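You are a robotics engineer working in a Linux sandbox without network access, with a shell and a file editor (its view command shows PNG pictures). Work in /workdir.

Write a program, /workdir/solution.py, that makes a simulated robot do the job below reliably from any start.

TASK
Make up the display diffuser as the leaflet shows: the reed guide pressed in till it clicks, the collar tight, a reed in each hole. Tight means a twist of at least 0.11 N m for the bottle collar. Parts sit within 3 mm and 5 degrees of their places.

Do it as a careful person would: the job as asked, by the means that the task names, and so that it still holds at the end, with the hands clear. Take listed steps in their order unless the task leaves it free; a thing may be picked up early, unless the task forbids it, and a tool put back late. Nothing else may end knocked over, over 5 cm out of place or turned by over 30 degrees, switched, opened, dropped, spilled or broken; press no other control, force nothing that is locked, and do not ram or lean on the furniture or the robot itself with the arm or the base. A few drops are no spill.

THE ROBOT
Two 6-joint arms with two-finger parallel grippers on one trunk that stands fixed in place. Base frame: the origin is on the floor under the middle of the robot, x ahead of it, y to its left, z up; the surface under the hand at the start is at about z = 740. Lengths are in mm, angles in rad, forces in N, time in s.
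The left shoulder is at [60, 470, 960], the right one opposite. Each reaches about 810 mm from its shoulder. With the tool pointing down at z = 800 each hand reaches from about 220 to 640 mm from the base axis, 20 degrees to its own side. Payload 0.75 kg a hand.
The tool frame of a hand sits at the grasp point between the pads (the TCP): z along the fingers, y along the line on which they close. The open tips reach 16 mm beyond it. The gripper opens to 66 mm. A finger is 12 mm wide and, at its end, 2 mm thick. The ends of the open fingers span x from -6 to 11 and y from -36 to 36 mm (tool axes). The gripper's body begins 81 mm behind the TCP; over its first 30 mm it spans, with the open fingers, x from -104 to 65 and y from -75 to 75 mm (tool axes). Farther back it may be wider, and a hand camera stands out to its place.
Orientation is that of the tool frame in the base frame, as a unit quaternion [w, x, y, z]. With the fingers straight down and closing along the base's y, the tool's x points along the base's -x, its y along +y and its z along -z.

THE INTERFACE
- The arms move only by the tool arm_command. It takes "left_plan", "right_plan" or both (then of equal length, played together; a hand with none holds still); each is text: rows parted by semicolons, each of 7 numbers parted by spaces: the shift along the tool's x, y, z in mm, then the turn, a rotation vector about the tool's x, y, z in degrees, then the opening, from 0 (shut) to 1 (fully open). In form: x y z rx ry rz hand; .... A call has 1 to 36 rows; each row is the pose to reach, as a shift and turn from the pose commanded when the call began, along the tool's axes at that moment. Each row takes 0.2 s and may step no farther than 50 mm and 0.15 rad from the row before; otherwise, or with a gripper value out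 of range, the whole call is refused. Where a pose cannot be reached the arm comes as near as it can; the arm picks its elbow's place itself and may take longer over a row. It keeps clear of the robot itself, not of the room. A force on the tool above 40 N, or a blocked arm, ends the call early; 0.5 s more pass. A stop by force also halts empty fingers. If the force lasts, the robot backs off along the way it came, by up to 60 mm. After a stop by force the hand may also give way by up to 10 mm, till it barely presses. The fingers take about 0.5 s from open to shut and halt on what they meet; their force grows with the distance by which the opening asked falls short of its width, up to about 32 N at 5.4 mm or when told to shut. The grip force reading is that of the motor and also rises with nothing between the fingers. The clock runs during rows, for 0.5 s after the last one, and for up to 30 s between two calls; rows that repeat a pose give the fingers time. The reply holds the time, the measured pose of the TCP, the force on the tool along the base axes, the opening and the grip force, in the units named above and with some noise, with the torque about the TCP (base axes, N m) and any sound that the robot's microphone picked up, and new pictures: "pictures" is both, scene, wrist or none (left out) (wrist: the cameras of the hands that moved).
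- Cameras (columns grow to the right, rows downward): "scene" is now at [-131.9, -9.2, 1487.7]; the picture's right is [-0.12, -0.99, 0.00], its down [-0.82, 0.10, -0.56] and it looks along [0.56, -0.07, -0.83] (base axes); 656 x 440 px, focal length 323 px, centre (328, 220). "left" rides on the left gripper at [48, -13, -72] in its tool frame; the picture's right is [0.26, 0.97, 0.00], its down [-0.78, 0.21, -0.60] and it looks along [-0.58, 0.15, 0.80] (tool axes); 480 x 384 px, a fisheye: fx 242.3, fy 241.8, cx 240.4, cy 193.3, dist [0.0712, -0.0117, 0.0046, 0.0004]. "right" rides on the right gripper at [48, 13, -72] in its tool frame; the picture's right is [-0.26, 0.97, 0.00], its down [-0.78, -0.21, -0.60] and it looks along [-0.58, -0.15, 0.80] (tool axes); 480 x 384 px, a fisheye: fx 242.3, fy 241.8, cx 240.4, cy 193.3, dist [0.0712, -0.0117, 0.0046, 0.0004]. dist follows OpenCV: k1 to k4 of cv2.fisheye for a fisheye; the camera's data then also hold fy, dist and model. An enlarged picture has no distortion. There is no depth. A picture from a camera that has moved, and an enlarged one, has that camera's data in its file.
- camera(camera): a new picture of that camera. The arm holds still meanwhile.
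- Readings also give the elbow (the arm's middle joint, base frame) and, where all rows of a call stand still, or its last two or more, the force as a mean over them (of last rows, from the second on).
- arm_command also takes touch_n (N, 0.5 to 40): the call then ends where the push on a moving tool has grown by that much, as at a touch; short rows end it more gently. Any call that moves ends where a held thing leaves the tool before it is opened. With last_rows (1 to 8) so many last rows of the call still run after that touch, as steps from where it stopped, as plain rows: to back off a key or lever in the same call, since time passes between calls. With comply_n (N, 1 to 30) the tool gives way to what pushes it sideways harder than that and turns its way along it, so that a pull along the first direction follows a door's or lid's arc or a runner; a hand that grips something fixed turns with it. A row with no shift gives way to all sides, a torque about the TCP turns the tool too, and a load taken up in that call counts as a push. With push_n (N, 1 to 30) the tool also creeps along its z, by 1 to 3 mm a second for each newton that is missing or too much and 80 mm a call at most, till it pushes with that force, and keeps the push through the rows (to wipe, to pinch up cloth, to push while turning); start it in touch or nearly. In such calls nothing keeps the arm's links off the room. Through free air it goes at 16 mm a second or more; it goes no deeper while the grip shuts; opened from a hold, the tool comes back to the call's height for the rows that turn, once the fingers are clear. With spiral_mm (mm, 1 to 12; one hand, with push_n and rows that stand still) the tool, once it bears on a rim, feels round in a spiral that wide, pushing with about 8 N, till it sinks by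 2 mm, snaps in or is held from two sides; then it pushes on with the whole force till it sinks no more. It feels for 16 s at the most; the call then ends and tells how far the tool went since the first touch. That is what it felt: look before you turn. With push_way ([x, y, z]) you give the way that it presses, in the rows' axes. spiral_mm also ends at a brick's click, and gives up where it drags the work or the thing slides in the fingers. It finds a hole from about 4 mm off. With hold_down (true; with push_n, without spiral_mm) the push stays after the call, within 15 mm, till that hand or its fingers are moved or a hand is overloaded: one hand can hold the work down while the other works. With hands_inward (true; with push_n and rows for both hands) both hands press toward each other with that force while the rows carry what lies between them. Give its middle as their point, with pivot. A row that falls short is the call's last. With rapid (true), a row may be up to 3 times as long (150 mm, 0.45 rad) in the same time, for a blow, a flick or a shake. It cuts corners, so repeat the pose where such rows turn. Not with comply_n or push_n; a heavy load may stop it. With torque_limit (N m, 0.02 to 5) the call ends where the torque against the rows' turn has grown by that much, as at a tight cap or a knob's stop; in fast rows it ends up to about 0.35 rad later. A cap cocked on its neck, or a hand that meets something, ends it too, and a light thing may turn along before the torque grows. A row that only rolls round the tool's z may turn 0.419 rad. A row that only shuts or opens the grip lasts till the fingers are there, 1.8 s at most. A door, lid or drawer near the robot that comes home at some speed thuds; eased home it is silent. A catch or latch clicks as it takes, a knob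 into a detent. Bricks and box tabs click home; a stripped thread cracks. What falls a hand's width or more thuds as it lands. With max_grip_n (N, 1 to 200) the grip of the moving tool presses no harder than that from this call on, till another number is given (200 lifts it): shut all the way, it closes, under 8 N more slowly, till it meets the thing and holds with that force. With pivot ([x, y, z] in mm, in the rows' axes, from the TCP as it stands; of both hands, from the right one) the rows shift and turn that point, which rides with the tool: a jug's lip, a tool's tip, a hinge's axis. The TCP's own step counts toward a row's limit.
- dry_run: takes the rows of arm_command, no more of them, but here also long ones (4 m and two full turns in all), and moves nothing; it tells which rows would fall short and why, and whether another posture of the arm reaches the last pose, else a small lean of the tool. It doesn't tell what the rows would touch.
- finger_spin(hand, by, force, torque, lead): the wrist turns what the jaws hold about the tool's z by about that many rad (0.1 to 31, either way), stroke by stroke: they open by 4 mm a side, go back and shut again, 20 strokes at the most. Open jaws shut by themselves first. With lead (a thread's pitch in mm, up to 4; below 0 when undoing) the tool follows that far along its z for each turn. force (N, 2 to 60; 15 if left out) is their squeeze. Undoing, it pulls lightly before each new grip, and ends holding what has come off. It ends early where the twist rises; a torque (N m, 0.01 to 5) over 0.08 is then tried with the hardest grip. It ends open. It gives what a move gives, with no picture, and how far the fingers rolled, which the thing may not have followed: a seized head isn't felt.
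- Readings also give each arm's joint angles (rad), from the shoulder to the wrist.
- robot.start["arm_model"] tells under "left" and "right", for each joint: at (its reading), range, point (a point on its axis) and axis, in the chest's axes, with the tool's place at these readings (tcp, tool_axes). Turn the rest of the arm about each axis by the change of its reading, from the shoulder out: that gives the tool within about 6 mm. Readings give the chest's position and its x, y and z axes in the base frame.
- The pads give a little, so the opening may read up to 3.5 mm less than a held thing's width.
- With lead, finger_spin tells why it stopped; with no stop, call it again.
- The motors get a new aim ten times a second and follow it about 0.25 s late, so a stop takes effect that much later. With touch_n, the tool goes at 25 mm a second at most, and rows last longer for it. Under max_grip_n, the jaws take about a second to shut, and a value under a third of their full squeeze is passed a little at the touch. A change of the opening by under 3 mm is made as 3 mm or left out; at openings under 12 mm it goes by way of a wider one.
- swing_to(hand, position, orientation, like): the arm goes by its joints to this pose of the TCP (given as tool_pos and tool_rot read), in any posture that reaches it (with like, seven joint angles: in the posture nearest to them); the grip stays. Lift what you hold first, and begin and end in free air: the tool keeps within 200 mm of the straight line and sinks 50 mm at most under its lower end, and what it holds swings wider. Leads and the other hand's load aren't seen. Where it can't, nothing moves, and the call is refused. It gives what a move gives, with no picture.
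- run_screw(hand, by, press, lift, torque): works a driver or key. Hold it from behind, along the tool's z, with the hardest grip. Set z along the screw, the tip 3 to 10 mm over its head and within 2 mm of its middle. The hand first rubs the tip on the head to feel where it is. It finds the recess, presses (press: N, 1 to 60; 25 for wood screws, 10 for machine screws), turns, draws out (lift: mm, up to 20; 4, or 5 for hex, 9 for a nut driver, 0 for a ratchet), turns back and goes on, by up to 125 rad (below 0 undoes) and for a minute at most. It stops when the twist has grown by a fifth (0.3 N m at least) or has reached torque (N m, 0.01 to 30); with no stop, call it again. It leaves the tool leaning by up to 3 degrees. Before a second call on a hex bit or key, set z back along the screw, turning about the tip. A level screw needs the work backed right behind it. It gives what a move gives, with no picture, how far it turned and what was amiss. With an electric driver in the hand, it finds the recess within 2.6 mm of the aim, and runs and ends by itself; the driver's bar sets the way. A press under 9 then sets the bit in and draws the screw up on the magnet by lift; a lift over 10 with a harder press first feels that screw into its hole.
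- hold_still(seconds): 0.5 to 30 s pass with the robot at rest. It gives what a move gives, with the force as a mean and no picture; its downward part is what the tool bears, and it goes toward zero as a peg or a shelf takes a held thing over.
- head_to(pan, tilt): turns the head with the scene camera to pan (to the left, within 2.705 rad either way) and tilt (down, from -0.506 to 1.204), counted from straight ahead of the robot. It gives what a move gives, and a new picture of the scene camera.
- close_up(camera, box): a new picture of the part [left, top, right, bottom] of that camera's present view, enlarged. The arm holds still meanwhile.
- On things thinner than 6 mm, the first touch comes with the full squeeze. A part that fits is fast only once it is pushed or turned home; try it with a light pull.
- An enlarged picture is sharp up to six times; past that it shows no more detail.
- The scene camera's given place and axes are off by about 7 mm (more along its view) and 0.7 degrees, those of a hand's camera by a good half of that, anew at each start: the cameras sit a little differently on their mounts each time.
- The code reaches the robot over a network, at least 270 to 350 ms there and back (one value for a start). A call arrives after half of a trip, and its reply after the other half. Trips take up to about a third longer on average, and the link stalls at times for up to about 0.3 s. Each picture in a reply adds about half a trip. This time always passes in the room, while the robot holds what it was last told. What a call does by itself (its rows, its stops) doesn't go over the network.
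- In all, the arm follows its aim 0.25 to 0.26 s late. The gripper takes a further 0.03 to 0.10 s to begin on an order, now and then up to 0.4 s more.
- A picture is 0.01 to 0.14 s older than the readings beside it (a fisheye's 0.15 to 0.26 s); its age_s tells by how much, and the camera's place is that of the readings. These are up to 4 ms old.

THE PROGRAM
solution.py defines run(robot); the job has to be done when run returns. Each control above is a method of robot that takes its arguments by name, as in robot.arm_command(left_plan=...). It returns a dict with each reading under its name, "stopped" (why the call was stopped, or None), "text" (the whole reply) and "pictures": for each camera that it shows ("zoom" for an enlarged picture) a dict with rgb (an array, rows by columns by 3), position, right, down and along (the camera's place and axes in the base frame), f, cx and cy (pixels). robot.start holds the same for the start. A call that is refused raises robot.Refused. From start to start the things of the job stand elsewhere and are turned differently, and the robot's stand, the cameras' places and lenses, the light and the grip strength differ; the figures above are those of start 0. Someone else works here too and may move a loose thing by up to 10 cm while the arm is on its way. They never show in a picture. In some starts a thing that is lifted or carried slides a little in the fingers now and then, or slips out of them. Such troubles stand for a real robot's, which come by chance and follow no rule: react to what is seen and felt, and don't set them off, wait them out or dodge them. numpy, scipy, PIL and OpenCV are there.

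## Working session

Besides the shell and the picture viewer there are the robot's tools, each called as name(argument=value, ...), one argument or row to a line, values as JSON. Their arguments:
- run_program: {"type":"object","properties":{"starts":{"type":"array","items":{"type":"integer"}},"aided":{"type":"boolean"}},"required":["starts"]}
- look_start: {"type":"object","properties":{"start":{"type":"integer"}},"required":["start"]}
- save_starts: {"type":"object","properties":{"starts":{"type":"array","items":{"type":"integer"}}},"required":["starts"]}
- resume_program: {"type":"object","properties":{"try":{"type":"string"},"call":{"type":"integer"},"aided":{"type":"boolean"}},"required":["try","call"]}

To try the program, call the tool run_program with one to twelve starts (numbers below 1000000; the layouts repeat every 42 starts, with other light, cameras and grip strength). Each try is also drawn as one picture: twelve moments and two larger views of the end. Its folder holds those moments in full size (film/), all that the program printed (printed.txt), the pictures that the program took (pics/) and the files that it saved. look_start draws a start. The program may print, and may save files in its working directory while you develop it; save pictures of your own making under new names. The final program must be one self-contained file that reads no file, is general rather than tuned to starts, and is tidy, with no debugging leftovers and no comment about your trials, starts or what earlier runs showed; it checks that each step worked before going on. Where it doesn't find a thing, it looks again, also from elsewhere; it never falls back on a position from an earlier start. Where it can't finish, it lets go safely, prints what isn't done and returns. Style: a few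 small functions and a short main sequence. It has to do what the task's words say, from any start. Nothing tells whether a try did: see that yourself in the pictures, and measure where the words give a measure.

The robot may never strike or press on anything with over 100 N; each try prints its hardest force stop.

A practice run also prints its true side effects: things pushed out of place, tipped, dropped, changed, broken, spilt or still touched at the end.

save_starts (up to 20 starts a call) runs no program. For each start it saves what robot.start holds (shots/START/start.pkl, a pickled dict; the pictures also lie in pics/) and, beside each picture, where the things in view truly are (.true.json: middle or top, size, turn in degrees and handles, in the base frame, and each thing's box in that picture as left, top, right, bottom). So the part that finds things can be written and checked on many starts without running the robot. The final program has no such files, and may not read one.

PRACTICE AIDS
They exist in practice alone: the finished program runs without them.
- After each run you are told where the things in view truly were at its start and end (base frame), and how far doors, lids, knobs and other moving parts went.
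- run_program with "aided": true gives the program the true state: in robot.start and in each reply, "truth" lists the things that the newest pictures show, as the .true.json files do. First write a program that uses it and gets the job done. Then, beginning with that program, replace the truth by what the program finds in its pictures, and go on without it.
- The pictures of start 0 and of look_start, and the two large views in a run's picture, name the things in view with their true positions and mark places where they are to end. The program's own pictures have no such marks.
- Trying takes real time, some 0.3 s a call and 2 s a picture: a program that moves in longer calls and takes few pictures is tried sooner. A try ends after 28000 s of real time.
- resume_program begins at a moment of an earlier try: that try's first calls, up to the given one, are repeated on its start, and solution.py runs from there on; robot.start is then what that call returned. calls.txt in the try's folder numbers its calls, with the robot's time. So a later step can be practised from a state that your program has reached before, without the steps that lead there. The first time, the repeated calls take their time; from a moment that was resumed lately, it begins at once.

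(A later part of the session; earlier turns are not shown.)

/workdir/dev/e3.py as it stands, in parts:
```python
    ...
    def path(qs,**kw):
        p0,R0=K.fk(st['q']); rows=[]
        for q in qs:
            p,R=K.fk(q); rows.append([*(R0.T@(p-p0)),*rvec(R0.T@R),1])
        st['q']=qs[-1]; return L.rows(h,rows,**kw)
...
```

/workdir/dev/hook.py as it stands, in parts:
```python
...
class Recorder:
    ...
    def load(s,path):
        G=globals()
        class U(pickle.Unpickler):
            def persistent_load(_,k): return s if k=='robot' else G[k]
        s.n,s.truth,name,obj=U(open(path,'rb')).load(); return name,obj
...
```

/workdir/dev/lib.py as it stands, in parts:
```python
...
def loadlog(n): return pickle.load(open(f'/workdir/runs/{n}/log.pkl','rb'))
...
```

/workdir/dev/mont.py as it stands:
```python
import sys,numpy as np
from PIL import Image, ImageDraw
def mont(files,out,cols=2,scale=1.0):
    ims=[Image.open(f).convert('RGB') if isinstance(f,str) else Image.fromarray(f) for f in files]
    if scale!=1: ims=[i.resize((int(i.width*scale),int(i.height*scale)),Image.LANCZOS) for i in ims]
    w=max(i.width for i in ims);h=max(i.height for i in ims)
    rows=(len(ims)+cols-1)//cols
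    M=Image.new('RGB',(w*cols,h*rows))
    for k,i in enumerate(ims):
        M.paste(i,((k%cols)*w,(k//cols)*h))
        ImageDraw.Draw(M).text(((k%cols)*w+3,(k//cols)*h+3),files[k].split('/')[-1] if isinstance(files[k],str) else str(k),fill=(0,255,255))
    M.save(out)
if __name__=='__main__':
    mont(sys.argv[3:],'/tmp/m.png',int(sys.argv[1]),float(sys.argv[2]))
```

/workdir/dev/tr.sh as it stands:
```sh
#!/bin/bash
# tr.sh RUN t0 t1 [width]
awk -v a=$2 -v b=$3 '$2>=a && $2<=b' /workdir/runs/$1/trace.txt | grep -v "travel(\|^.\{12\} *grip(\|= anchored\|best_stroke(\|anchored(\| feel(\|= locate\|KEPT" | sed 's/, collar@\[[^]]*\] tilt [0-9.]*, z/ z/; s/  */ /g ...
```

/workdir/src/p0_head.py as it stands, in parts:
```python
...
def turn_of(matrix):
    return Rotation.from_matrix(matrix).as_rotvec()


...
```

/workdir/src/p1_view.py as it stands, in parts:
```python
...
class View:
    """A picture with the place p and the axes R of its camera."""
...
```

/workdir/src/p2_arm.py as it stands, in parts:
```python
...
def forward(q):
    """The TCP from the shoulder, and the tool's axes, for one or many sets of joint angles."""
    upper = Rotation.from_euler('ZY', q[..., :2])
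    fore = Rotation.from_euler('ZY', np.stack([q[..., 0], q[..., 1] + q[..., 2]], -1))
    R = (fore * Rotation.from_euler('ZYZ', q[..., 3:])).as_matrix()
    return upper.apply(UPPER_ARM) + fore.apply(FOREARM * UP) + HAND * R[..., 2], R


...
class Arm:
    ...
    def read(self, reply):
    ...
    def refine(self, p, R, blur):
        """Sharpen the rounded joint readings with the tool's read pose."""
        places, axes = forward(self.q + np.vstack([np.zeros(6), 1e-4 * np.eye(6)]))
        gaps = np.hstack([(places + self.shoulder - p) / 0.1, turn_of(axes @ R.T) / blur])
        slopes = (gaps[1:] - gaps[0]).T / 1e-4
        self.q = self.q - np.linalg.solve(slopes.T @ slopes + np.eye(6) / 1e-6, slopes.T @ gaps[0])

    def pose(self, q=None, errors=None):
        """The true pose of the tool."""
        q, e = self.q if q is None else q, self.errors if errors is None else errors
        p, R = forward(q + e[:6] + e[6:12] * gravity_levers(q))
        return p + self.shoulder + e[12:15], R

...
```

```bash
cd /workdir; dev/tr.sh 027_start0 400 660 | head -90
```

```text
 186 401.6 poise left tries 5 miss [ 0.42 0.25 -1.28] F [ 0.3 0.9 -0.7] q [-0.89 0.75 1.23 0.06 1.17 -0.37]
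 200 417.1 went [ -0.47 -0.11 -16.22] F [-1.6 1.7 6.3] w 53.2
 200 417.1 let_go(left)
 203 421.9 in_place(left, bottle, plinth@[390. 70. 756.] tilt 0.0, [396. 70. 799.], 3)
 204 421.9 fit anchored 1 plinth@[390.3 70.6 755.7] tilt 0.0 m4.8 s0.74 n137 d [ 0.3 0.6 -0.3] TRUE [390.0, 71.0, 761.0] tilt 0 yaw -90.0
 206 424.1 fit anchored 1 plinth@[390. 69.2 755.8] tilt 0.0 m3.4 s1.00 n87 d [-0. -0.8 -0.2] TRUE [390.0, 71.0, 761.0] tilt 0 yaw -90.0
 206 424.1 fit in_place 2 bottle@[390. 70. 799.] tilt 0.3 m8.8 s0.74 n402 d [ 0. -0. 0.] TRUE [391.0, 70.0, 798.0] tilt 0 yaw -75.0
 206 424.1 = in_place True
 206 424.1 STEP seat_guide
 206 424.1 fetch(reed guide, [396. 70. 842.5], 0.45)
 206 424.1 take(pick(left cost 0.7 lean 0 grip 3.5), reed guide@[354.7 200.8 757.6] tilt 0.2 m4.6 s0.98 n66)
 212 436.5 fit take 1 reed guide@[361.5 201.5 755.4] tilt 0.2 m-1.1 s0.00 n66 d [ 6.8 0.7 -2.2] TRUE [423.0, 187.0, 756.0] tilt 0 yaw -56.0
 212 436.5 xx take Setback the reed guide is no longer where it was
 212 436.5 xx fetch Setback the reed guide is no longer where it was
 212 436.5 PRINT Setback: the reed guide is no longer where it was
 212 436.5 recover()
 214 440.3 fetch(reed guide, [396. 70. 842.5], 0.45)
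 214 440.3 locate(reed guide)
 214 440.3 inspect(reed guide@[354.7 200.8 757.6] tilt 0.2 m4.6 s0.98 n66)
 219 447.2 fit inspect 1 reed guide@[350.7 199.2 754.1] tilt 4.6 m-1.1 s0.00 n66 d [-4. -1.6 -3.6] TRUE [423.0, 187.0, 756.0] tilt 0 yaw -56.0
 219 447.2 fit inspect 1 reed guide@[352.3 198.9 759.6] tilt 14.1 m-0.9 s0.00 n40 d [1.6 1.5 0.3] TRUE [423.0, 187.0, 756.0] tilt 0 yaw -56.0
 219 447.2 fit inspect 1 collar@[351.3 199.8 770.4] tilt 71.6 m-1.1 s0.00 n56 d [ 2.8 0.1 -1.7] TRUE [411.0, 271.0, 761.0] tilt 0 yaw 16.0
 225 458.8 guesses([], reed guide, 10) -> [reed guide@[426. 186.9 758.8] tilt 161.2 m2.4 s0.58 n182]
 225 458.8 inspect(reed guide@[426. 186.9 758.8] tilt 161.2 m2.4 s0.58 n182)
 230 473.3 fit inspect 1 reed guide@[424.7 185.5 759.9] tilt 156.7 m2.1 s0.25 n179 d [-1.3 -1.3 1.1] TRUE [423.0, 187.0, 756.0] tilt 0 yaw -56.0
 230 473.3 fit inspect 1 reed guide@[422.3 186.9 757.6] tilt 0.1 m4.6 s0.98 n66 d [-0. 0. 0.] TRUE [423.0, 187.0, 756.0] tilt 0 yaw -56.0
 230 473.3 fit inspect 1 collar@[420.7 187.2 765.6] tilt 13.4 m1.5 s0.23 n200 d [-1.5 -0.2 0.7] TRUE [411.0, 271.0, 761.0] tilt 0 yaw 16.0
 230 473.3 = inspect reed guide@[422.3 186.9 757.6] tilt 0.1 m4.6 s0.98 n66
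 230 473.3 take(pick(left cost 0.7 lean 0 grip 3.5), reed guide@[422.3 186.9 757.6] tilt 0.1 m4.6 s0.98 n66)
 235 483.8 fit take 1 reed guide@[422.4 186.9 757.7] tilt 0.2 m4.7 s0.98 n65 d [0.2 0. 0.1] TRUE [423.0, 187.0, 756.0] tilt 0 yaw -56.0
 235 483.8 clasp(left, reed guide@[422.4 186.9 757.7] tilt 0.2 m4.7 s0.98 n65, reed guide@[-5. 0. 14.5] tilt 180.0, z[ 0. 0. -1.])
 238 489.1 poise left tries 1 miss [-0.67 0.47 -1.73] F [-0.9 0.9 1.6] q [-0.68 0.66 1.58 0.07 0.93 0.33]
 243 494.6 went [-0.52 0.62 -6.34] F [-0.1 0.2 1.6] w 45.0
 246 499.4 check_grip(left)
 248 500.8 fit check_grip 1 reed guide@[423.3 186.5 796.5] tilt 0.3 m2.5 s0.95 n39 d [-0.4 -0.4 0. ] TRUE [424.0, 187.0, 795.0] tilt 0 yaw -57.0
 248 500.8 = fetch left
 248 500.8 lower_into(left, bottle@[390. 70. 799.] tilt 0.0, [396. 70. 842.], 6, 3)
 252 510.6 fit anchored 1 bottle@[390.4 70.5 799. ] tilt 0.0 m4.4 s0.73 n181 d [0.4 0.5 0. ] TRUE [391.0, 70.0, 798.0] tilt 0 yaw -75.0
 254 512.7 fit anchored 1 bottle@[390.4 70.2 800.3] tilt 0.0 m2.3 s0.69 n136 d [0.4 0.2 1.3] TRUE [391.0, 70.0, 798.0] tilt 0 yaw -75.0
 254 512.7 fit lower_into 2 reed guide@[392.1 69. 862.9] tilt 1.2 m3.5 s0.85 n80 d [ 0.1 0.4 -1.3] TRUE [393.0, 69.0, 862.0] tilt 1 yaw -142.0
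 260 526.3 poise left tries 6 miss [-0.58 -0.56 0.23] F [-0.9 0.7 1.1] q [-0.89 0.69 1.17 0.05 1.3 1.6 ]
 261 526.3 fit anchored 1 bottle@[389. 70.3 801. ] tilt 0.0 m4.0 s0.70 n166 d [-1. 0.4 2. ] TRUE [391.0, 70.0, 798.0] tilt 0 yaw -75.0
 263 528.4 fit anchored 1 bottle@[389.9 69.6 796.6] tilt 0.0 m2.3 s0.66 n125 d [-0.1 -0.4 -2.4] TRUE [391.0, 70.0, 798.0] tilt 0 yaw -75.0
 263 528.4 fit lower_into 2 reed guide@[391.2 69. 854.2] tilt 0.7 m3.9 s0.82 n78 d [-0.4 -0.9 -1.8] TRUE [392.0, 70.0, 853.0] tilt 0 yaw -142.0
 266 535.6 poise left tries 3 miss [ 0.24 0.09 -0.26] F [-1.6 1.9 0.7] q [-0.89 0.7 1.17 0.06 1.3 1.59]
 267 535.6 fit anchored 1 bottle@[392.1 70.7 796.9] tilt 0.0 m4.1 s0.69 n170 d [ 2.1 0.7 -2.1] TRUE [391.0, 70.0, 798.0] tilt 0 yaw -75.0
 269 537.9 fit anchored 1 bottle@[389.3 69.6 797. ] tilt 0.0 m2.1 s0.67 n112 d [-0.7 -0.4 -2. ] TRUE [391.0, 70.0, 798.0] tilt 0 yaw -75.0
 269 537.9 fit lower_into 2 reed guide@[391.9 69.9 853.6] tilt 2.0 m3.1 s0.64 n85 d [-0.8 -0.4 -1.2] TRUE [393.0, 71.0, 851.0] tilt 1 yaw -142.0
 273 547.7 poise left tries 4 miss [-0.06 0.42 0.02] F [-1.1 1. 0.7] q [-0.9 0.72 1.12 0.07 1.35 1.58]
 274 547.7 fit anchored 1 bottle@[390.5 70.5 798.9] tilt 0.0 m4.2 s0.68 n171 d [ 0.5 0.5 -0.1] TRUE [391.0, 70.0, 798.0] tilt 0 yaw -75.0
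 276 549.8 fit anchored 1 bottle@[390.5 70. 799.8] tilt 0.0 m2.3 s0.67 n115 d [ 0.5 -0. 0.8] TRUE [391.0, 70.0, 798.0] tilt 0 yaw -75.0
 276 549.8 fit lower_into 2 reed guide@[391.7 70.5 852.5] tilt 1.9 m4.2 s0.76 n91 d [0.4 0.4 0.7] TRUE [393.0, 71.0, 851.0] tilt 2 yaw -142.0
 280 559.5 poise left tries 4 miss [-0.13 -0.5 -0.16] F [ 1.2 -0.7 1.4] q [-0.89 0.7 1.17 0.07 1.3 1.59]
 281 559.5 fit anchored 1 bottle@[390.4 70.5 799.1] tilt 0.0 m4.0 s0.73 n169 d [0.4 0.5 0.1] TRUE [391.0, 70.0, 798.0] tilt 0 yaw -75.0
 283 561.6 fit anchored 1 bottle@[390.3 70.3 800.2] tilt 0.0 m2.0 s0.67 n121 d [0.3 0.4 1.2] TRUE [391.0, 70.0, 798.0] tilt 0 yaw -75.0
 283 561.6 fit lower_into 2 reed guide@[392.3 69.2 852.4] tilt 0.6 m3.9 s0.73 n88 d [ 0.9 -0.1 1.1] TRUE [393.0, 70.0, 850.0] tilt 1 yaw -142.0
 285 567.1 poise left tries 2 miss [ 0.12 -0.29 -1.37] F [-0.3 0.2 0.7] q [-0.89 0.71 1.15 0.06 1.32 1.59]
 286 567.1 fit anchored 1 bottle@[391.8 70.7 797.3] tilt 0.0 m4.0 s0.70 n166 d [ 1.8 0.7 -1.7] TRUE [391.0, 70.0, 798.0] tilt 0 yaw -75.0
 288 569.2 fit anchored 1 bottle@[389.4 69.6 797. ] tilt 0.0 m2.3 s0.65 n115 d [-0.6 -0.3 -2. ] TRUE [391.0, 70.0, 798.0] tilt 0 yaw -75.0
 288 569.2 fit lower_into 2 reed guide@[391.3 69.6 852.1] tilt 0.5 m3.5 s0.67 n85 d [-1.2 -0.2 -1.6] TRUE [392.0, 70.0, 850.0] tilt 1 yaw -142.0
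 295 585.4 poise left tries 7 miss [0.34 0.17 0.53] F [-0.2 -0.7 1.3] q [-0.89 0.7 1.16 0.07 1.31 1.58]
 300 591.0 went [ 0.55 -0.86 -3.56] F [-1.3 2. 6.8] w 27.5
 302 595.4 poise left tries 2 miss [ 0.29 0.09 -1.08] F [-0.3 -0.3 1.5] q [-0.89 0.7 1.16 0.07 1.31 1.58]
 303 595.4 fit anchored 1 bottle@[392.3 70.5 796.8] tilt 0.0 m4.0 s0.70 n169 d [ 2.3 0.6 -2.2] TRUE [391.0, 70.0, 798.0] tilt 0 yaw -75.0
 305 597.5 fit anchored 1 bottle@[390.9 70.2 800.6] tilt 0.0 m1.9 s0.67 n112 d [0.9 0.2 1.6] TRUE [391.0, 70.0, 798.0] tilt 0 yaw -75.0
 305 597.5 fit lower_into 2 reed guide@[392.3 70.2 851.5] tilt 0.7 m4.5 s0.84 n90 d [0.9 0.3 1.1] TRUE [393.0, 71.0, 850.0] tilt 1 yaw -142.0
 308 605.0 poise left tries 3 miss [-0.52 -0.16 -0.45] F [0.7 0. 1.4] q [-0.89 0.7 1.16 0.06 1.3 1.59]
 309 605.0 fit anchored 1 bottle@[392. 70.6 797.2] tilt 0.0 m4.0 s0.66 n166 d [ 2. 0.6 -1.8] TRUE [391.0, 70.0, 798.0] tilt 0 yaw -75.0
 311 607.2 fit anchored 1 bottle@[389.5 69.8 798. ] tilt 0.0 m2.5 s0.72 n119 d [-0.5 -0.2 -1. ] TRUE [391.0, 70.0, 798.0] tilt 0 yaw -75.0
 311 607.2 fit lower_into 2 reed guide@[391.5 69.8 852.8] tilt 0.6 m3.8 s0.71 n84 d [-0.6 -0.2 -0.7] TRUE [393.0, 70.0, 851.0] tilt 1 yaw -142.0
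 319 625.3 poise left tries 8 miss [ 0.08 -0.1 -0.12] F [-2.2 3.2 1.2] q [-0.89 0.71 1.15 0.07 1.32 1.59]
 320 625.3 fit anchored 1 bottle@[390.6 70.4 799. ] tilt 0.0 m3.8 s0.73 n169 d [ 0.6 0.4 -0. ] TRUE [391.0, 70.0, 798.0] tilt 0 yaw -75.0
 322 627.4 fit anchored 1 bottle@[390.1 70. 799.4] tilt 0.0 m2.5 s0.65 n119 d [0.1 0. 0.4] TRUE [391.0, 70.0, 798.0] tilt 0 yaw -75.0
 322 627.4 fit lower_into 2 reed guide@[392. 69.7 852.7] tilt 0.3 m4.2 s0.76 n88 d [0.1 0.1 0.2] TRUE [393.0, 70.0, 851.0] tilt 1 yaw -142.0
 325 634.8 poise left tries 3 miss [ 0.15 -0.29 0.92] F [-0.6 0.3 1.1] q [-0.9 0.7 1.16 0.08 1.31 1.58]
 326 634.8 fit anchored 1 bottle@[392.2 70.5 796.8] tilt 0.0 m4.1 s0.71 n170 d [ 2.2 0.6 -2.2] TRUE [391.0, 70.0, 798.0] tilt 0 yaw -75.0
 328 637.0 fit anchored 1 bottle@[389.9 70. 799.1] tilt 0.0 m2.1 s0.68 n119 d [-0.1 0.1 0.1] TRUE [391.0, 70.0, 798.0] tilt 0 yaw -75.0
 328 637.0 fit lower_into 2 reed guide@[392.2 69.4 854. ] tilt 0.5 m3.9 s0.73 n86 d [ 0.1 -0. -0. ] TRUE [393.0, 70.0, 852.0] tilt 1 yaw -142.0
 330 642.4 poise left tries 2 miss [0.44 0.03 0.31] F [ 0.9 -1.1 2.2] q [-0.89 0.7 1.16 0.07 1.31 1.59]
 330 642.4 xx lower_into Setback the reed guide does not go in
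 330 642.4 PRINT Setback: the reed guide does not go in
 330 642.4 recover()
 330 642.4 put_down(left, left)
 335 655.8 poise left tries 2 miss [0.75 0.64 0.61] F [-3.4 1.4 1.1] q [-0.26 0.78 1.38 0.05 1.02 -0. ]
```

```bash
cd /workdir; cat > dev/calls.py <<'E'
from lib import *
log=loadlog(sys.argv[1]); t0,t1=float(sys.argv[2]),float(sys.argv[3]); h=sys.argv[4] if len(sys.argv)>4 else 'left'
for n,kw,r in log:
    if n=='mark': continue
    if t0<=r.get('time',-1)<=t1:
        extra=[l for l in r['text'].split('\n') if l and not l.startswith(('left_','right_','time','chest','head pan','left joints','right joints'))]
        print(r['n'],r['time'],n[:7],r[h+'_tool_pos'],np.delete(r[h+'_joint angles'],2).tolist(),'F',r[h+'_contact_force'],'T',r[h+'_wrist_torque'],'w',r[h+'_gripper_width'],r['stopped'] or '',extra if n[0]!='c' and extra else '')
E
python3 dev/calls.py 027_start0 549 592 | cut -c1-190
```

```text
275 549.8 hold_st [397.0, 72.7, 865.0] [0.895, 0.723, 1.124, -0.075, 1.351, -1.583] F [-1.9, 1.3, 1.6] T [-0.03, -0.01, -0.05] w 27.5  
277 553.1 arm_com [397.1, 71.6, 867.0] [0.895, 0.696, 1.166, -0.075, 1.299, -1.58] F [0.8, -0.1, 1.1] T [0.04, 0.09, 0.0] w 27.5  
278 555.2 arm_com [397.8, 73.6, 865.9] [0.89, 0.696, 1.169, -0.066, 1.299, -1.599] F [1.2, -0.8, 1.9] T [0.04, 0.05, -0.03] w 27.5  
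279 557.4 arm_com [397.5, 73.1, 866.1] [0.89, 0.695, 1.171, -0.066, 1.295, -1.587] F [1.2, -0.6, 1.4] T [0.02, 0.04, -0.03] w 27.5  
280 559.5 arm_com [396.8, 71.8, 865.6] [0.894, 0.696, 1.168, -0.066, 1.297, -1.587] F [1.2, -0.7, 1.4] T [0.06, 0.03, -0.05] w 27.5  
282 561.6 hold_st [396.5, 72.2, 864.6] [0.894, 0.696, 1.171, -0.066, 1.295, -1.587] F [0.6, -1.4, 0.7] T [0.07, 0.02, -0.04] w 27.5  
284 565.0 arm_com [396.3, 73.4, 867.2] [0.892, 0.691, 1.171, -0.068, 1.302, -1.588] F [0.5, -0.7, 0.5] T [0.06, 0.06, -0.03] w 27.5  
285 567.1 arm_com [396.7, 72.3, 864.5] [0.892, 0.707, 1.152, -0.065, 1.316, -1.592] F [-0.3, 0.2, 0.7] T [-0.01, 0.0, -0.03] w 27.5  
287 569.2 hold_st [396.5, 72.5, 864.1] [0.892, 0.709, 1.152, -0.065, 1.316, -1.592] F [-0.8, 1.2, 1.1] T [-0.02, 0.0, 0.0] w 27.5  
289 572.4 arm_com [395.6, 72.2, 864.5] [0.899, 0.702, 1.166, -0.077, 1.306, -1.585] F [0.8, -1.8, 1.1] T [0.09, 0.03, 0.01] w 27.5  
290 574.7 arm_com [398.7, 73.2, 866.2] [0.89, 0.707, 1.148, -0.072, 1.319, -1.585] F [1.0, -1.2, 0.7] T [0.01, 0.03, -0.02] w 27.5  
291 576.9 arm_com [396.9, 70.9, 866.4] [0.897, 0.703, 1.155, -0.075, 1.311, -1.578] F [0.4, 0.1, 2.3] T [0.07, -0.03, 0.05] w 27.5  
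292 579.0 arm_com [396.8, 73.1, 865.8] [0.894, 0.698, 1.162, -0.072, 1.309, -1.585] F [-0.9, 1.5, 0.4] T [-0.05, -0.03, -0.01] w 27.5  
293 581.1 arm_com [397.0, 73.4, 865.4] [0.894, 0.698, 1.168, -0.075, 1.304, -1.583] F [0.4, -0.8, 1.9] T [0.06, 0.08, 0.02] w 27.5  
294 583.3 arm_com [397.0, 73.3, 865.8] [0.894, 0.698, 1.166, -0.075, 1.306, -1.583] F [-0.1, 0.3, 1.2] T [-0.02, 0.04, -0.02] w 27.5  
295 585.4 arm_com [397.3, 72.6, 866.1] [0.895, 0.7, 1.161, -0.075, 1.307, -1.583] F [-0.2, -0.7, 1.3] T [-0.01, 0.04, 0.0] w 27.5  
296 586.6 arm_com [397.4, 72.5, 864.9] [0.895, 0.702, 1.162, -0.075, 1.304, -1.583] F [1.8, -0.9, 2.0] T [0.05, 0.06, -0.01] w 27.5  
297 587.7 arm_com [397.2, 72.7, 864.1] [0.895, 0.702, 1.166, -0.075, 1.3, -1.583] F [1.0, -0.5, 2.2] T [0.02, 0.03, -0.04] w 27.5  
298 588.7 arm_com [397.4, 72.2, 862.5] [0.895, 0.703, 1.166, -0.075, 1.297, -1.583] F [0.9, 0.2, 3.9] T [-0.01, 0.06, -0.03] w 27.5  
299 589.9 arm_com [397.6, 72.0, 862.5] [0.895, 0.703, 1.166, -0.075, 1.295, -1.583] F [-1.8, 1.1, 6.7] T [0.01, 0.04, -0.02] w 27.5  
300 591.0 arm_com [397.8, 71.7, 862.5] [0.895, 0.703, 1.166, -0.075, 1.293, -1.583] F [-1.3, 2.0, 6.8] T [-0.05, 0.06, -0.01] w 27.5  
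```

```bash
cd /workdir; cat >> dev/lib.py <<'E'
def state(run,n=None):
    G=globals()
    class U(pickle.Unpickler):
        def persistent_load(_,k): return None if k=='robot' else G[k]
    fs=sorted(glob.glob(f'/workdir/runs/{run}/state_*.pkl'),key=lambda f:int(f.split('_')[-1][:-4]))
    if n is not None: fs=[f for f in fs if int(f.split('_')[-1][:-4])<=n]
    return U(open(fs[-1],'rb')).load()[3]
def picture(run,n):
    f=glob.glob(f'/workdir/runs/{run}/pics/{n:03d}_*.png')[0]; d=json.load(open(f[:-3]+'json')); return f,d
def view_of(run,log,n):
    r=next(r for k,kw,r in log if k!='mark' and r['n']==n); cam,pic=list(r['pictures'].items())[0]
    return View(dict(pic,rgb=np.array(Image.open(f'/workdir/runs/{run}/pics/{n:03d}_{cam}.png').convert('RGB'))))
E
cat > /tmp/a.py <<'E'
import sys; sys.path.insert(0,'/workdir/dev')
from lib import *
run='027_start0'; log=loadlog(run); B=state(run,283); a=B.arms[0]; R_={r['n']:r for k,kw,r in log if k!='mark'}
for n in (280,282):
    a.read(R_[n]); print(n,a.q,a.pose()[0],forward(a.q)[0]+a.shoulder,R_[n]['left_tool_pos'])
v=view_of(run,log,283); R=v.R@a.mount[1].T; print(v.p-R@a.mount[0], turn_of(R@forward(a.q)[1].T)*1000); a.refine(v.p-R@a.mount[0],R,3e-4); print(a.q,a.pose()[0]); print(a.errors)
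for k,kw,r in log:
    if k=='mark' and r['n'] in(281,283): print(r['who'],r['p0'],r['p'],r['shift'])
E
python3 /tmp/a.py; grep -n "lower_into(" runs/027_start0/trace.txt | head -3
```

```text
280 [-0.89  0.7   1.17  0.07  1.3   1.59] [396.91  69.47 866.87] [396.78  71.8  865.62] [396.8, 71.8, 865.6]
282 [-0.89  0.7   1.17  0.07  1.29  1.59] [396.61  69.87 865.87] [396.48  72.2  864.62] [396.5, 72.2, 864.6]
86: 148  337.6 lower_into(left, plinth@[390.  70. 756.] tilt 0.0, [396.  70. 773.], 17, 13)
162: 248  500.8 lower_into(left, bottle@[390.  70. 799.] tilt 0.0, [396.  70. 842.], 6, 3)
260: 366  700.9 lower_into(left, bottle@[390.  70. 799.] tilt 0.0, [396.  70. 842.], 6, 3)Traceback (most recent call last):
  File "/tmp/a.py", line 6, in <module>
    v=view_of(run,log,283); R=v.R@a.mount[1].T; print(v.p-R@a.mount[0], turn_of(R@forward(a.q)[1].T)*1000); a.refine(v.p-R@a.mount[0],R,3e-4); print(a.q,a.pose()[0]); print(a.errors)
  File "/workdir/dev/lib.py", line 53, in view_of
    return View(dict(pic,rgb=np.array(Image.open(f'/workdir/runs/{run}/pics/{n:03d}_{cam}.png').convert('RGB'))))
                                      ~~~~~~~~~~^^^^^^^^^^^^^^^^^^^^^^^^^^^^^^^^^^^^^^^^^^^^^^^
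    fp = builtins.open(filename, "rb")
FileNotFoundError: [Errno 2] No such file or directory: '/workdir/runs/027_start0/pics/283_zoom.png'
```

```bash
cd /workdir; ls runs/027_start0/pics | wc -l; ls runs/027_start0/pics/*.png | tail -5; du -sh runs/027_start0; sed -i "s/^v=view_of(run,log,283)/v=View(dict(list(R_[283]['pictures'].values())[0],rgb=np.zeros((9,9,3),np.uint8)))/" /tmp/a.py; python3 /tmp/a.py; ls runs/027_start0 | grep -c jpg
```

```text
330
runs/027_start0/pics/842_zoom.png
runs/027_start0/pics/845_zoom.png
runs/027_start0/pics/847_zoom.png
runs/027_start0/pics/849_zoom.png
runs/027_start0/pics/851_zoom.png
107M	runs/027_start0
280 [-0.89  0.7   1.17  0.07  1.3   1.59] [396.91  69.47 866.87] [396.78  71.8  865.62] [396.8, 71.8, 865.6]
282 [-0.89  0.7   1.17  0.07  1.29  1.59] [396.61  69.87 865.87] [396.48  72.2  864.62] [396.5, 72.2, 864.6]
[399.09  71.51 864.78] [-0.47 -1.15 -0.92]
[-0.89  0.7   1.16  0.07  1.3   1.59] [398.74  69.67 865.95]
[ 0.02  0.   -0.01 -0.06 -0.02  0.02 -0.   -0.   -0.   -0.   -0.    0.   -1.39  3.23 -0.98 -6.25  2.05  1.62 -0.    0.01  0.  ]
anchored [396.    69.97 799.  ] [396.36  70.49 799.13] [6. 0. 0.]
anchored [396.    69.97 799.  ] [396.3   70.33 800.16] [6. 0. 0.]
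lower_into [397.44  69.32 851.25] [398.29  69.22 852.37] [6. 0. 0.]
201
```

```bash
cd /workdir; cat > /tmp/a.py <<'E'
import sys; sys.path.insert(0,'/workdir/dev')
from lib import *
for run in ('027_start0','027_start3'):
  log=loadlog(run); B=state(run,100); a=B.arms[0]; print(run,a.mount[0]); c=0
  for k,kw,r in log:
    if k=='mark': continue
    if k in('camera','close_up') and kw['camera']=='left':
        c+=1
        if c%5==0 or r['n']==283:
          v=View(dict(list(r['pictures'].values())[0],rgb=np.zeros((9,9,3),np.uint8))); R=v.R@a.mount[1].T; d=v.p-R@a.mount[0]-a.reply['left_tool_pos']
          w,x,y,z=a.reply['left_tool_rot']; print(r['n'],k,d,d@R,turn_of(R.T@Rotation.from_quat([x,y,z,w]).as_matrix())*1000,a.q[5].round(1),a.width,[kk for kk in r if kk not in('n','pictures','text','stopped','truth')][:3])
    elif 'left_tool_pos' in r: a.read(r)
E
python3 /tmp/a.py; sed -n 95,112p runs/027_start0/calls.txt; grep -c REFUSED runs/027_start0/trace.txt; wc -l runs/027_start0/calls.txt
```

```text
027_start0 [ 47.13 -13.59 -72.49]
32 camera [1.6  0.49 0.04] [ 0.58  1.49 -0.49] [ 1.58  0.17 -1.26] 1.1 66.0 ['taken']
116 close_up [0.23 0.53 0.14] [ 0.09  0.58 -0.1 ] [ 0.62  1.69 -0.28] -0.3 66.0 ['3.29 times; it has an f, cx and cy of its own']
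162 close_up [0.43 0.89 0.51] [ 0.09  1.01 -0.45] [ 1.3   0.74 -0.6 ] -0.4 53.2 ['0.81 times; it has an f, cx and cy of its own']
230 close_up [0.3  0.66 0.26] [ 0.09  0.73 -0.22] [ 1.63  1.37 -0.97] -0.2 65.0 ['3.32 times; it has an f, cx and cy of its own']
269 close_up [ 2.33 -0.59  0.18] [ 1.52  1.86 -0.13] [ 1.   -0.87 -0.76] 1.6 27.5 ['1.02 times; it has an f, cx and cy of its own']
283 close_up [ 2.59 -0.69  0.18] [ 1.67  2.1  -0.12] [ 1.52 -0.93 -1.41] 1.6 27.5 ['1.02 times; it has an f, cx and cy of its own']
311 close_up [ 2.63 -0.7  -0.05] [1.68 2.14 0.09] [-0.1  -0.65 -1.55] 1.6 27.5 ['1.02 times; it has an f, cx and cy of its own']
366 close_up [0.01 0.35 0.74] [ 0.09  0.39 -0.72] [-0.9   0.18 -0.38] -0.1 27.8 ['2.40 times; it has an f, cx and cy of its own']
394 close_up [ 2.58 -0.53  0.37] [ 1.77  1.97 -0.25] [ 1.89 -0.36 -2.04] 1.6 27.8 ['1.02 times; it has an f, cx and cy of its own']
448 close_up [ 2.72 -0.6   0.26] [ 1.85  2.09 -0.18] [ 0.49 -0.77 -1.61] 1.6 27.8 ['1.05 times; it has an f, cx and cy of its own']
503 close_up [ 2.52 -0.8   0.2 ] [ 1.55  2.15 -0.15] [ 0.08 -0.12 -1.24] 1.6 28.0 ['0.99 times; it has an f, cx and cy of its own']
527 close_up [ 2.68 -0.6  -0.11] [1.78 2.08 0.19] [ 1.45 -0.75 -0.98] 1.6 28.0 ['1.01 times; it has an f, cx and cy of its own']
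573 close_up [-0.02  0.42  0.22] [ 0.13  0.41 -0.19] [-1.1   1.42 -1.82] -0.0 44.5 ['3.17 times; it has an f, cx and cy of its own']
625 close_up [ 2.49 -0.83  0.43] [ 1.52  2.16 -0.32] [ 0.17 -1.3  -0.15] 1.6 27.8 ['1.00 times; it has an f, cx and cy of its own']
667 close_up [ 2.52 -0.9   0.14] [ 1.5   2.22 -0.07] [ 2.35 -0.62 -1.56] 1.6 27.8 ['1.07 times; it has an f, cx and cy of its own']
730 close_up [ 2.48 -0.51  0.04] [1.68 1.89 0.01] [ 2.28 -0.27 -0.11] 1.6 27.8 ['1.06 times; it has an f, cx and cy of its own']
767 close_up [ 2.63 -0.76  0.2 ] [ 1.67  2.17 -0.16] [ 0.74 -0.78 -0.52] 1.6 27.8 ['1.04 times; it has an f, cx and cy of its own']
027_start3 [ 49.35 -12.66 -72.32]
35 camera [-0.27  0.26  0.12] [ 0.3   0.22 -0.12] [-1.03  0.08 -1.05] -0.9 66.1 ['taken']
120 close_up [0.25 0.13 0.35] [-0.27  0.15 -0.33] [-0.6   0.17 -0.23] -1.0 66.1 ['3.48 times; it has an f, cx and cy of its own']
159 close_up [-1.8  -0.07 -0.08] [-1.54 -0.94 -0.1 ] [ 1.18 -3.09 -0.5 ] 1.5 54.9 ['0.81 times; it has an f, cx and cy of its own']
216 close_up [-0.39 -0.87  0.51] [-0.34 -0.86 -0.55] [-0.91 -0.37 -1.25] -0.2 27.6 ['2.67 times; it has an f, cx and cy of its own']
255 close_up [-0.7  -0.34  0.17] [ 0.   -0.76 -0.24] [-0.93 -1.63 -2.16] 0.1 65.8 ['1.99 times; it has an f, cx and cy of its own']
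312 close_up [-1.62  0.57  0.35] [-1.57 -0.74  0.18] [-0.42 -3.95  0.58] 2.2 40.9 ['1.05 times; it has an f, cx and cy of its own']
457 close_up [-0.72  0.93  0.11] [-0.8   0.85 -0.17] [-0.7  -2.16 -1.65] -2.5 56.7 ['1.35 times; it has an f, cx and cy of its own']
495 close_up [-2.14 -0.14 -0.04] [-1.84 -1.08 -0.19] [ 0.23 -2.68 -0.71] 1.5 39.9 ['1.14 times; it has an f, cx and cy of its own']
562 close_up [-1.21 -0.4   0.37] [-0.48 -1.14 -0.48] [ 0.28 -1.51  0.  ] 0.3 65.8 ['1.60 times; it has an f, cx and cy of its own']
95 229.1 s arm_command
96 233.6 s arm_command
97 234.7 s swing_to
98 235.1 s close_up
99 235.7 s close_up
100 236.3 s close_up
101 245.6 s arm_command
102 249.3 s arm_command
103 250.4 s swing_to
104 251.8 s hold_still
105 252.3 s close_up
106 258.6 s arm_command
107 262.2 s arm_command
108 263.4 s swing_to
109 263.8 s close_up
110 264.3 s close_up
111 264.9 s close_up
112 271.4 s arm_command
0
811 runs/027_start0/calls.txt
```

```bash
cd /workdir; dev/tr.sh 027_start11 330 570 | grep -v "fit anchored" | head -60;  dev/tr.sh 027_start11 440 470 | grep "fit anchored"
```

```text
 143 341.4 fit take 1 bottle@[420.2 109.2 792.1] tilt 0.6 m5.1 s0.76 n205 d [ 1. -0.7 -0.8] TRUE [420.0, 110.0, 792.0] tilt 0 yaw -76.0
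 143 341.4 clasp(right, bottle@[420.2 109.2 792.1] tilt 0.6 m5.1 s0.76 n205, bottle@[17. 0. 4.1] tilt 150.0, z[ 0.26 0.42 -0.87])
 147 350.6 poise right tries 2 miss [ 0.34 -1.02 -0.17] F [-5.1 -8.7 1.6] q [ 1.01 1.07 0.78 -0.02 0.82 -0.08]
 151 354.9 went [ 1.05 2.61 -5.3 ] F [-4.7 -8.8 1.7] w 66.0
 154 360.1 check_grip(right)
 156 361.6 fit check_grip 1 bottle@[409.6 93.3 823.5] tilt 0.8 m4.2 s0.74 n176 d [-0.1 -0.3 0.1] TRUE [410.0, 94.0, 823.0] tilt 0 yaw -76.0
 156 361.6 = fetch right
 156 361.6 lower_into(right, plinth@[340. -30. 756.] tilt 0.0, [320. -30. 773.], 17, 13)
 162 374.2 fit lower_into 2 bottle@[337.4 -28.1 834.2] tilt 1.6 m8.7 s0.64 n341 d [-0.5 -0.4 0.4] TRUE [338.0, -28.0, 834.0] tilt 1 yaw 15.0
 164 379.4 poise right tries 2 miss [ 0.36 -0.22 0.3 ] F [0.7 0.8 1.6] q [ 0.81 0.87 1.1 0.47 1.39 -2.01]
 167 381.6 fit lower_into 2 bottle@[339.8 -29.3 820. ] tilt 0.5 m8.1 s0.69 n341 d [ 0.8 0. -0.1] TRUE [339.0, -29.0, 819.0] tilt 0 yaw 15.0
 169 387.1 poise right tries 2 miss [-0.14 -0.09 0.01] F [1. 0.8 0.8] q [ 0.81 0.86 1.12 0.47 1.37 -2.03]
 179 398.0 went [ 0.9 -0.23 -8.8 ] F [ 1. -1.2 7.1] w 53.5
 183 406.6 poise right tries 4 miss [-0.07 0.05 -0.68] F [ 2.1 2. -0.1] q [ 0.81 0.86 1.11 0.48 1.37 -2.02]
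 186 408.8 fit lower_into 2 bottle@[339.3 -28.8 819.3] tilt 0.7 m8.2 s0.63 n347 d [-0.6 0.3 0.2] TRUE [338.0, -29.0, 818.0] tilt 0 yaw 15.0
 192 422.5 poise right tries 6 miss [-0.2 0.63 0.54] F [-1.8 -1.6 0.7] q [ 0.82 0.86 1.11 0.47 1.38 -2.02]
 195 424.6 fit lower_into 2 bottle@[339.2 -28.8 820.1] tilt 0.5 m8.3 s0.71 n351 d [ 0.6 -0.2 -0.2] TRUE [338.0, -29.0, 819.0] tilt 0 yaw 15.0
 197 429.8 poise right tries 2 miss [-0.09 -0.4 -0.76] F [ 1.8 1.8 -0.1] q [ 0.81 0.86 1.12 0.48 1.37 -2.02]
 200 433.1 went [ 0.47 0.22 -1.31] F [-0.6 0.5 0.5] w 53.5
 202 437.4 poise right tries 2 miss [0.47 0.09 1.65] F [ 0. -0.3 0.3] q [ 0.81 0.86 1.11 0.48 1.38 -2.02]
 205 439.6 fit lower_into 2 bottle@[339.3 -29.3 821.5] tilt 0.1 m8.3 s0.69 n351 d [0. 0. 0.] TRUE [338.0, -30.0, 821.0] tilt 0 yaw 15.0
 209 449.2 poise right tries 4 miss [-0.06 0.54 -0.04] F [2.2 0.8 0.6] q [ 0.81 0.86 1.11 0.48 1.38 -2.02]
 217 457.9 went [ 1.26 -0.27 -6.53] F [-0.2 -1.4 4.5] w 53.5
 219 462.3 poise right tries 2 miss [-0.09 0.09 0.15] F [-1.4 -1.4 0.8] q [ 0.81 0.86 1.11 0.48 1.38 -2.03]
 222 464.4 fit lower_into 2 bottle@[338.9 -29.2 820.1] tilt 0.7 m8.3 s0.66 n350 d [-0.2 0.1 0.1] TRUE [337.0, -30.0, 819.0] tilt 1 yaw 15.0
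 224 469.8 poise right tries 2 miss [-0.47 -0.23 -0.37] F [-0.6 -0.8 0.9] q [ 0.82 0.87 1.11 0.47 1.39 -2.01]
 227 471.9 fit lower_into 2 bottle@[338.8 -29.8 818.7] tilt 1.1 m8.4 s0.64 n344 d [ 0.3 -0. 0. ] TRUE [337.0, -30.0, 818.0] tilt 1 yaw 15.0
 234 487.9 poise right tries 7 miss [ 0.17 -0.05 0.38] F [0.5 1.3 0.4] q [ 0.82 0.85 1.13 0.48 1.37 -2.02]
 237 490.0 fit lower_into 2 bottle@[338.9 -29.4 819.9] tilt 0.4 m8.2 s0.70 n352 d [-0.1 -0.1 -0.2] TRUE [337.0, -30.0, 819.0] tilt 0 yaw 15.0
 240 497.5 poise right tries 3 miss [-0.26 -0.28 -0.68] F [0.6 0.9 1.1] q [ 0.81 0.86 1.12 0.48 1.38 -2.03]
 249 507.3 went [ 0.98 -0.51 -8.25] F [-1.5 -2.6 5.4] w 53.5
 255 520.1 poise right tries 6 miss [0.24 0.04 0.14] F [0.5 0.6 0.6] q [ 0.81 0.86 1.12 0.48 1.37 -2.03]
 258 522.2 fit lower_into 2 bottle@[340.4 -28.6 820. ] tilt 0.3 m8.2 s0.72 n351 d [-0.2 0.2 -0.2] TRUE [337.0, -30.0, 819.0] tilt 1 yaw 15.0
 262 531.7 poise right tries 4 miss [-0.48 0.21 -0.69] F [-1.9 -3.3 -0.3] q [ 0.81 0.86 1.12 0.48 1.38 -2.03]
 265 533.8 fit lower_into 2 bottle@[337.8 -29. 819.5] tilt 1.2 m8.3 s0.63 n354 d [-0.6 0.1 0.2] TRUE [335.0, -30.0, 819.0] tilt 1 yaw 15.0
 273 551.8 poise right tries 8 miss [-0.11 -0.23 -1.14] F [-1.6 -0.2 -0.1] q [ 0.82 0.85 1.13 0.47 1.37 -2.01]
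 273 551.8 xx lower_into Setback the bottle does not go in
 273 551.8 PRINT Setback: the bottle does not go in
 273 551.8 recover()
 273 551.8 put_down(right, right)
 277 562.1 poise right tries 1 miss [1.12 0.1 2.88] F [-0.9 0.1 0.4] q [ 0.14 0.86 1.22 0.27 1.53 -2.62]
 284 569.7 went [-0.43 -0.31 -7.14] F [-3.3 -1.8 6.3] w 53.5
 284 569.7 let_go(right)
 220 462.3 fit anchored 1 plinth@[340.1 -30. 753.9] tilt 0.0 m4.9 s0.94 n124 d [ 0.1 0. -2.1] TRUE [339.0, -30.0, 761.0] tilt 0 yaw -90.0
 222 464.4 fit anchored 1 plinth@[339.8 -29.8 755.9] tilt 0.0 m2.6 s0.84 n101 d [-0.2 0.2 -0.1] TRUE [339.0, -30.0, 761.0] tilt 0 yaw -90.0
 225 469.8 fit anchored 1 plinth@[339.6 -30. 754.8] tilt 0.0 m4.9 s0.97 n124 d [-0.4 -0. -1.2] TRUE [339.0, -30.0, 761.0] tilt 0 yaw -90.0
```

```bash
cd /workdir; dev/tr.sh 027_start13 440 740 | grep -v "fit anchored\|poise\|went" | head -60; dev/tr.sh 027_start13 880 1140 | grep "twist\|in_place 2\|best_stroke"
```

```text
 211 464.3 let_go(right)
 214 468.9 in_place(right, bottle, plinth@[440. -80. 756.] tilt 0.0, [436. -74. 799.], 3)
 217 470.8 fit in_place 2 bottle@[439.3 -79.9 798.6] tilt 0.0 m9.5 s0.72 n418 d [-0.7 0.1 -0.4] TRUE [439.0, -80.0, 798.0] tilt 0 yaw 132.0
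 217 470.8 = in_place True
 217 470.8 STEP seat_guide
 217 470.8 fetch(reed guide, [435.3 -73.9 842.5], 0.45)
 217 470.8 xx fetch Setback no hand can take the reed guide
 217 470.8 PRINT Setback: no hand can take the reed guide
 217 470.8 recover()
 218 473.6 fetch(reed guide, [435.3 -73.9 842.5], 0.45)
 218 473.6 locate(reed guide)
 218 473.6 inspect(reed guide@[540. -10.7 748.5] tilt 0.3 m3.8 s0.75 n84)
 228 502.2 fit inspect 1 reed guide@[541. -9.9 749.6] tilt 0.3 m4.2 s0.80 n86 d [1. 0.8 1.1] TRUE [540.0, -10.0, 747.0] tilt 0 yaw 133.0
 228 502.2 fit inspect 1 reed guide@[541.1 -10. 749.5] tilt 0.4 m4.2 s0.80 n86 d [ 0. -0. -0.] TRUE [540.0, -10.0, 747.0] tilt 0 yaw 133.0
 228 502.2 fit inspect 1 collar@[535.8 -3.5 752.1] tilt 0.4 m1.0 s0.30 n174 d [ 0. -0. -0.] TRUE [397.0, 141.0, 761.0] tilt 0 yaw 130.0
 228 502.2 = inspect reed guide@[541.1 -10. 749.5] tilt 0.4 m4.2 s0.80 n86
 228 502.2 take(pick(left cost 4.8 lean -30 grip 3.5), reed guide@[541.1 -10. 749.5] tilt 0.4 m4.2 s0.80 n86)
 234 516.8 fit take 1 reed guide@[543.1 -10.4 750.3] tilt 0.8 m4.4 s0.92 n61 d [ 2. -0.4 0.8] TRUE [540.0, -10.0, 747.0] tilt 0 yaw 133.0
 234 516.8 clasp(left, reed guide@[543.1 -10.4 750.3] tilt 0.8 m4.4 s0.92 n61, reed guide@[ 3.3 -6. 14. ] tilt 150.0, z[ 0.39 -0.3 -0.87])
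 245 532.5 check_grip(left)
 247 533.8 fit check_grip 1 reed guide@[526.9 3.9 777.9] tilt 10.7 m2.8 s0.95 n41 d [ 1.8 -0.7 0.1] TRUE [526.0, 4.0, 775.0] tilt 11 yaw 139.0
 247 533.8 put_down(left, right)
 256 554.6 let_go(left)
 259 558.6 locate(reed guide)
 259 558.6 inspect(reed guide@[287.9 0.3 750.1] tilt 0.3)
 265 569.6 fit inspect 1 reed guide@[287.2 1.7 748.9] tilt 0.3 m4.3 s0.99 n67 d [-0.7 1.4 -1.2] TRUE [289.0, 0.0, 747.0] tilt 0 yaw 4.0
 265 569.6 fit inspect 1 reed guide@[287.2 1.7 748.9] tilt 0.2 m4.2 s0.98 n66 d [-0. 0. 0.1] TRUE [289.0, 0.0, 747.0] tilt 0 yaw 4.0
 265 569.6 fit inspect 1 collar@[285.9 1.9 757.8] tilt 18.3 m1.2 s0.19 n200 d [-1.2 -0. 3.4] TRUE [393.0, 141.0, 761.0] tilt 0 yaw 130.0
 265 569.6 = inspect reed guide@[287.2 1.7 748.9] tilt 0.3 m4.3 s0.99 n67
 265 569.6 take(pick(right cost 0.6 lean 0 grip 3.5), reed guide@[287.2 1.7 748.9] tilt 0.3 m4.3 s0.99 n67)
 276 603.1 fit take 1 reed guide@[287.3 0.5 748.5] tilt 0.1 m4.5 s0.95 n66 d [ 0.1 -1.2 -0.4] TRUE [289.0, 0.0, 747.0] tilt 0 yaw 4.0
 276 603.1 clasp(right, reed guide@[287.3 0.5 748.5] tilt 0.1 m4.5 s0.95 n66, reed guide@[ 3. -6. 14.5] tilt 180.0, z[ 0. 0. -1.])
 287 618.2 check_grip(right)
 289 619.5 fit check_grip 1 reed guide@[286.9 -2.5 785.9] tilt 0.8 m2.4 s0.95 n39 d [-0.4 -1.7 0.1] TRUE [289.0, -3.0, 785.0] tilt 1 yaw 4.0
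 289 619.5 = fetch right
 289 619.5 lower_into(right, bottle@[437.3 -79.9 799. ] tilt 0.0, [435.3 -73.9 842. ], 6, 3)
 295 629.5 fit lower_into 2 reed guide@[440.7 -81.8 864.7] tilt 2.5 m3.0 s0.65 n80 d [ 1.1 -0.1 -3.9] TRUE [440.0, -81.0, 865.0] tilt 0 yaw -15.0
 303 643.0 fit lower_into 2 reed guide@[436.8 -79.3 854.2] tilt 0.9 m3.4 s0.74 n82 d [-0.9 0.1 2.4] TRUE [437.0, -79.0, 853.0] tilt 2 yaw -15.0
 317 663.5 fit lower_into 2 reed guide@[438.1 -80.7 852.1] tilt 1.4 m3.7 s0.78 n77 d [-0.2 -0.1 0.7] TRUE [438.0, -80.0, 851.0] tilt 1 yaw -15.0
 331 683.6 let_go(right)
 334 688.4 in_place(right, reed guide, bottle@[437.3 -79.9 799. ] tilt 0.0, [435.3 -73.9 842.5], 3.50)
 337 690.4 fit in_place 2 reed guide@[437.1 -80. 844. ] tilt 0.5 m6.7 s0.67 n149 d [-0.2 -0.2 1.5] TRUE [438.0, -79.0, 843.0] tilt 0 yaw -14.0
 337 690.4 = in_place True
 337 690.4 press_home(right, bottle@[437.3 -79.9 799. ] tilt 0.0)
 356 717.0 bear [440.22 -75.47 867.33] F [ 1. 1.1 10.1] 
 357 718.0 bear [439.33 -76.15 867.24] F [ 0. 1.3 11.4] 
 358 719.0 bear [438.93 -76.78 867.42] F [ 2. 2.9 14.6] 
 359 720.0 bear [438.51 -77.06 867.31] F [ 2.7 2.6 14. ] 
 360 721.0 bear [438.63 -77.09 867.2 ] F [ 3.7 5.8 16.2] 
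 361 722.0 bear [438.34 -77.47 867.02] F [ 1.5 2.3 17. ] 
 362 723.0 bear [438.25 -77.57 866.92] F [ 0.4 1.6 18.4] 
 363 724.0 !! arm_command heard: snap
 363 724.0 bear [438.26 -77.94 866.3 ] F [-0.3 2.4 19.2] snap
 364 725.0 bear [438.05 -78.15 866.22] F [-2. -1.1 20.5] snap
 365 725.9 bear [438.13 -77.65 865.92] F [ 2.1 3.6 23.3] snap
 366 726.9 bear [438.05 -78.07 865.95] F [-2.2 -0.5 23.7] snap
 367 727.9 bear [439.01 -78.09 866.05] F [ 1.1 2.4 29.2] snap
 370 732.1 = press_home True
 370 732.1 in_place(right, reed guide, bottle@[437.3 -79.9 799. ] tilt 0.0, [435.3 -73.9 842.5], 2.50)
 373 734.0 fit in_place 2 reed guide@[438.2 -80.2 842.9] tilt 4.5 m7.3 s0.49 n143 d [ 0.9 -0.3 0.4] TRUE [437.0, -81.0, 842.0] tilt 0 yaw -13.0
 467 902.1 twist(right, 10, 2.50)
 474 912.3 = twist [0.08, 0.09, 0.07, 0.08, 0.07]
 477 916.3 = best_stroke [4.80 z[-0. -0. -1.]]
 483 926.6 fit in_place 2 collar@[435.4 -79.6 849.8] tilt 0.6 m7.9 s0.62 n351 d [-1.9 0.3 1. ] TRUE [435.0, -83.0, 846.0] tilt 0 yaw 154.0
 493 939.4 twist(right, 19, 4.80)
 505 957.4 = twist [0.09, 0.11, 0.12, 0.09, 0.11, 0.11, 0.11, 0.07, 0.11, 0.09]
 508 961.4 = best_stroke [4.80 z[-0. -0. -1.]]
 514 974.0 fit in_place 2 collar@[436.4 -79.8 847.1] tilt 1.6 m8.6 s0.51 n352 d [-0.9 0.1 2.2] TRUE [434.0, -84.0, 844.0] tilt 0 yaw -120.0
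 525 989.0 twist(right, 19, 4.80)
 537 1007.4 = twist [0.10, 0.10, 0.07, 0.12, 0.09, 0.06, 0.09, 0.10, 0.05, 0.08]
 540 1011.3 = best_stroke [4.80 z[-0. -0. -1.]]
 546 1023.9 fit in_place 2 collar@[436.8 -80.1 843.9] tilt 0.7 m10.3 s0.66 n357 d [-0.5 -0.2 2.6] TRUE [433.0, -84.0, 842.0] tilt 0 yaw -38.0
 556 1037.3 twist(right, 19, 4.80)
 568 1055.3 = twist [0.08, 0.08, 0.12, 0.08, 0.10, 0.12, 0.12, 0.27, 0.30, 0.30]
 571 1059.3 = best_stroke [4.80 z[-0. -0. -1.]]
 577 1072.0 fit in_place 2 collar@[435.3 -79.8 842.3] tilt 0.5 m8.8 s0.55 n341 d [-1. 0. 2.6] TRUE [434.0, -85.0, 840.0] tilt 0 yaw 46.0
 587 1084.8 twist(right, 19, 4.80)
 593 1093.3 = twist [0.29, 0.29, 0.32, 0.39]
 596 1097.3 = best_stroke [4.80 z[-0. -0. -1.]]
 601 1104.8 fit in_place 2 collar@[434.9 -79.9 842.9] tilt 1.8 m8.6 s0.51 n351 d [-1.4 0. 2. ] TRUE [434.0, -85.0, 840.0] tilt 0 yaw -60.0
 611 1118.9 twist(right, 19, 4.80)
 617 1127.3 = twist [0.29, 0.26, 0.30, 0.27]
 620 1131.5 = best_stroke [4.80 z[-0. -0. -1.]]
```

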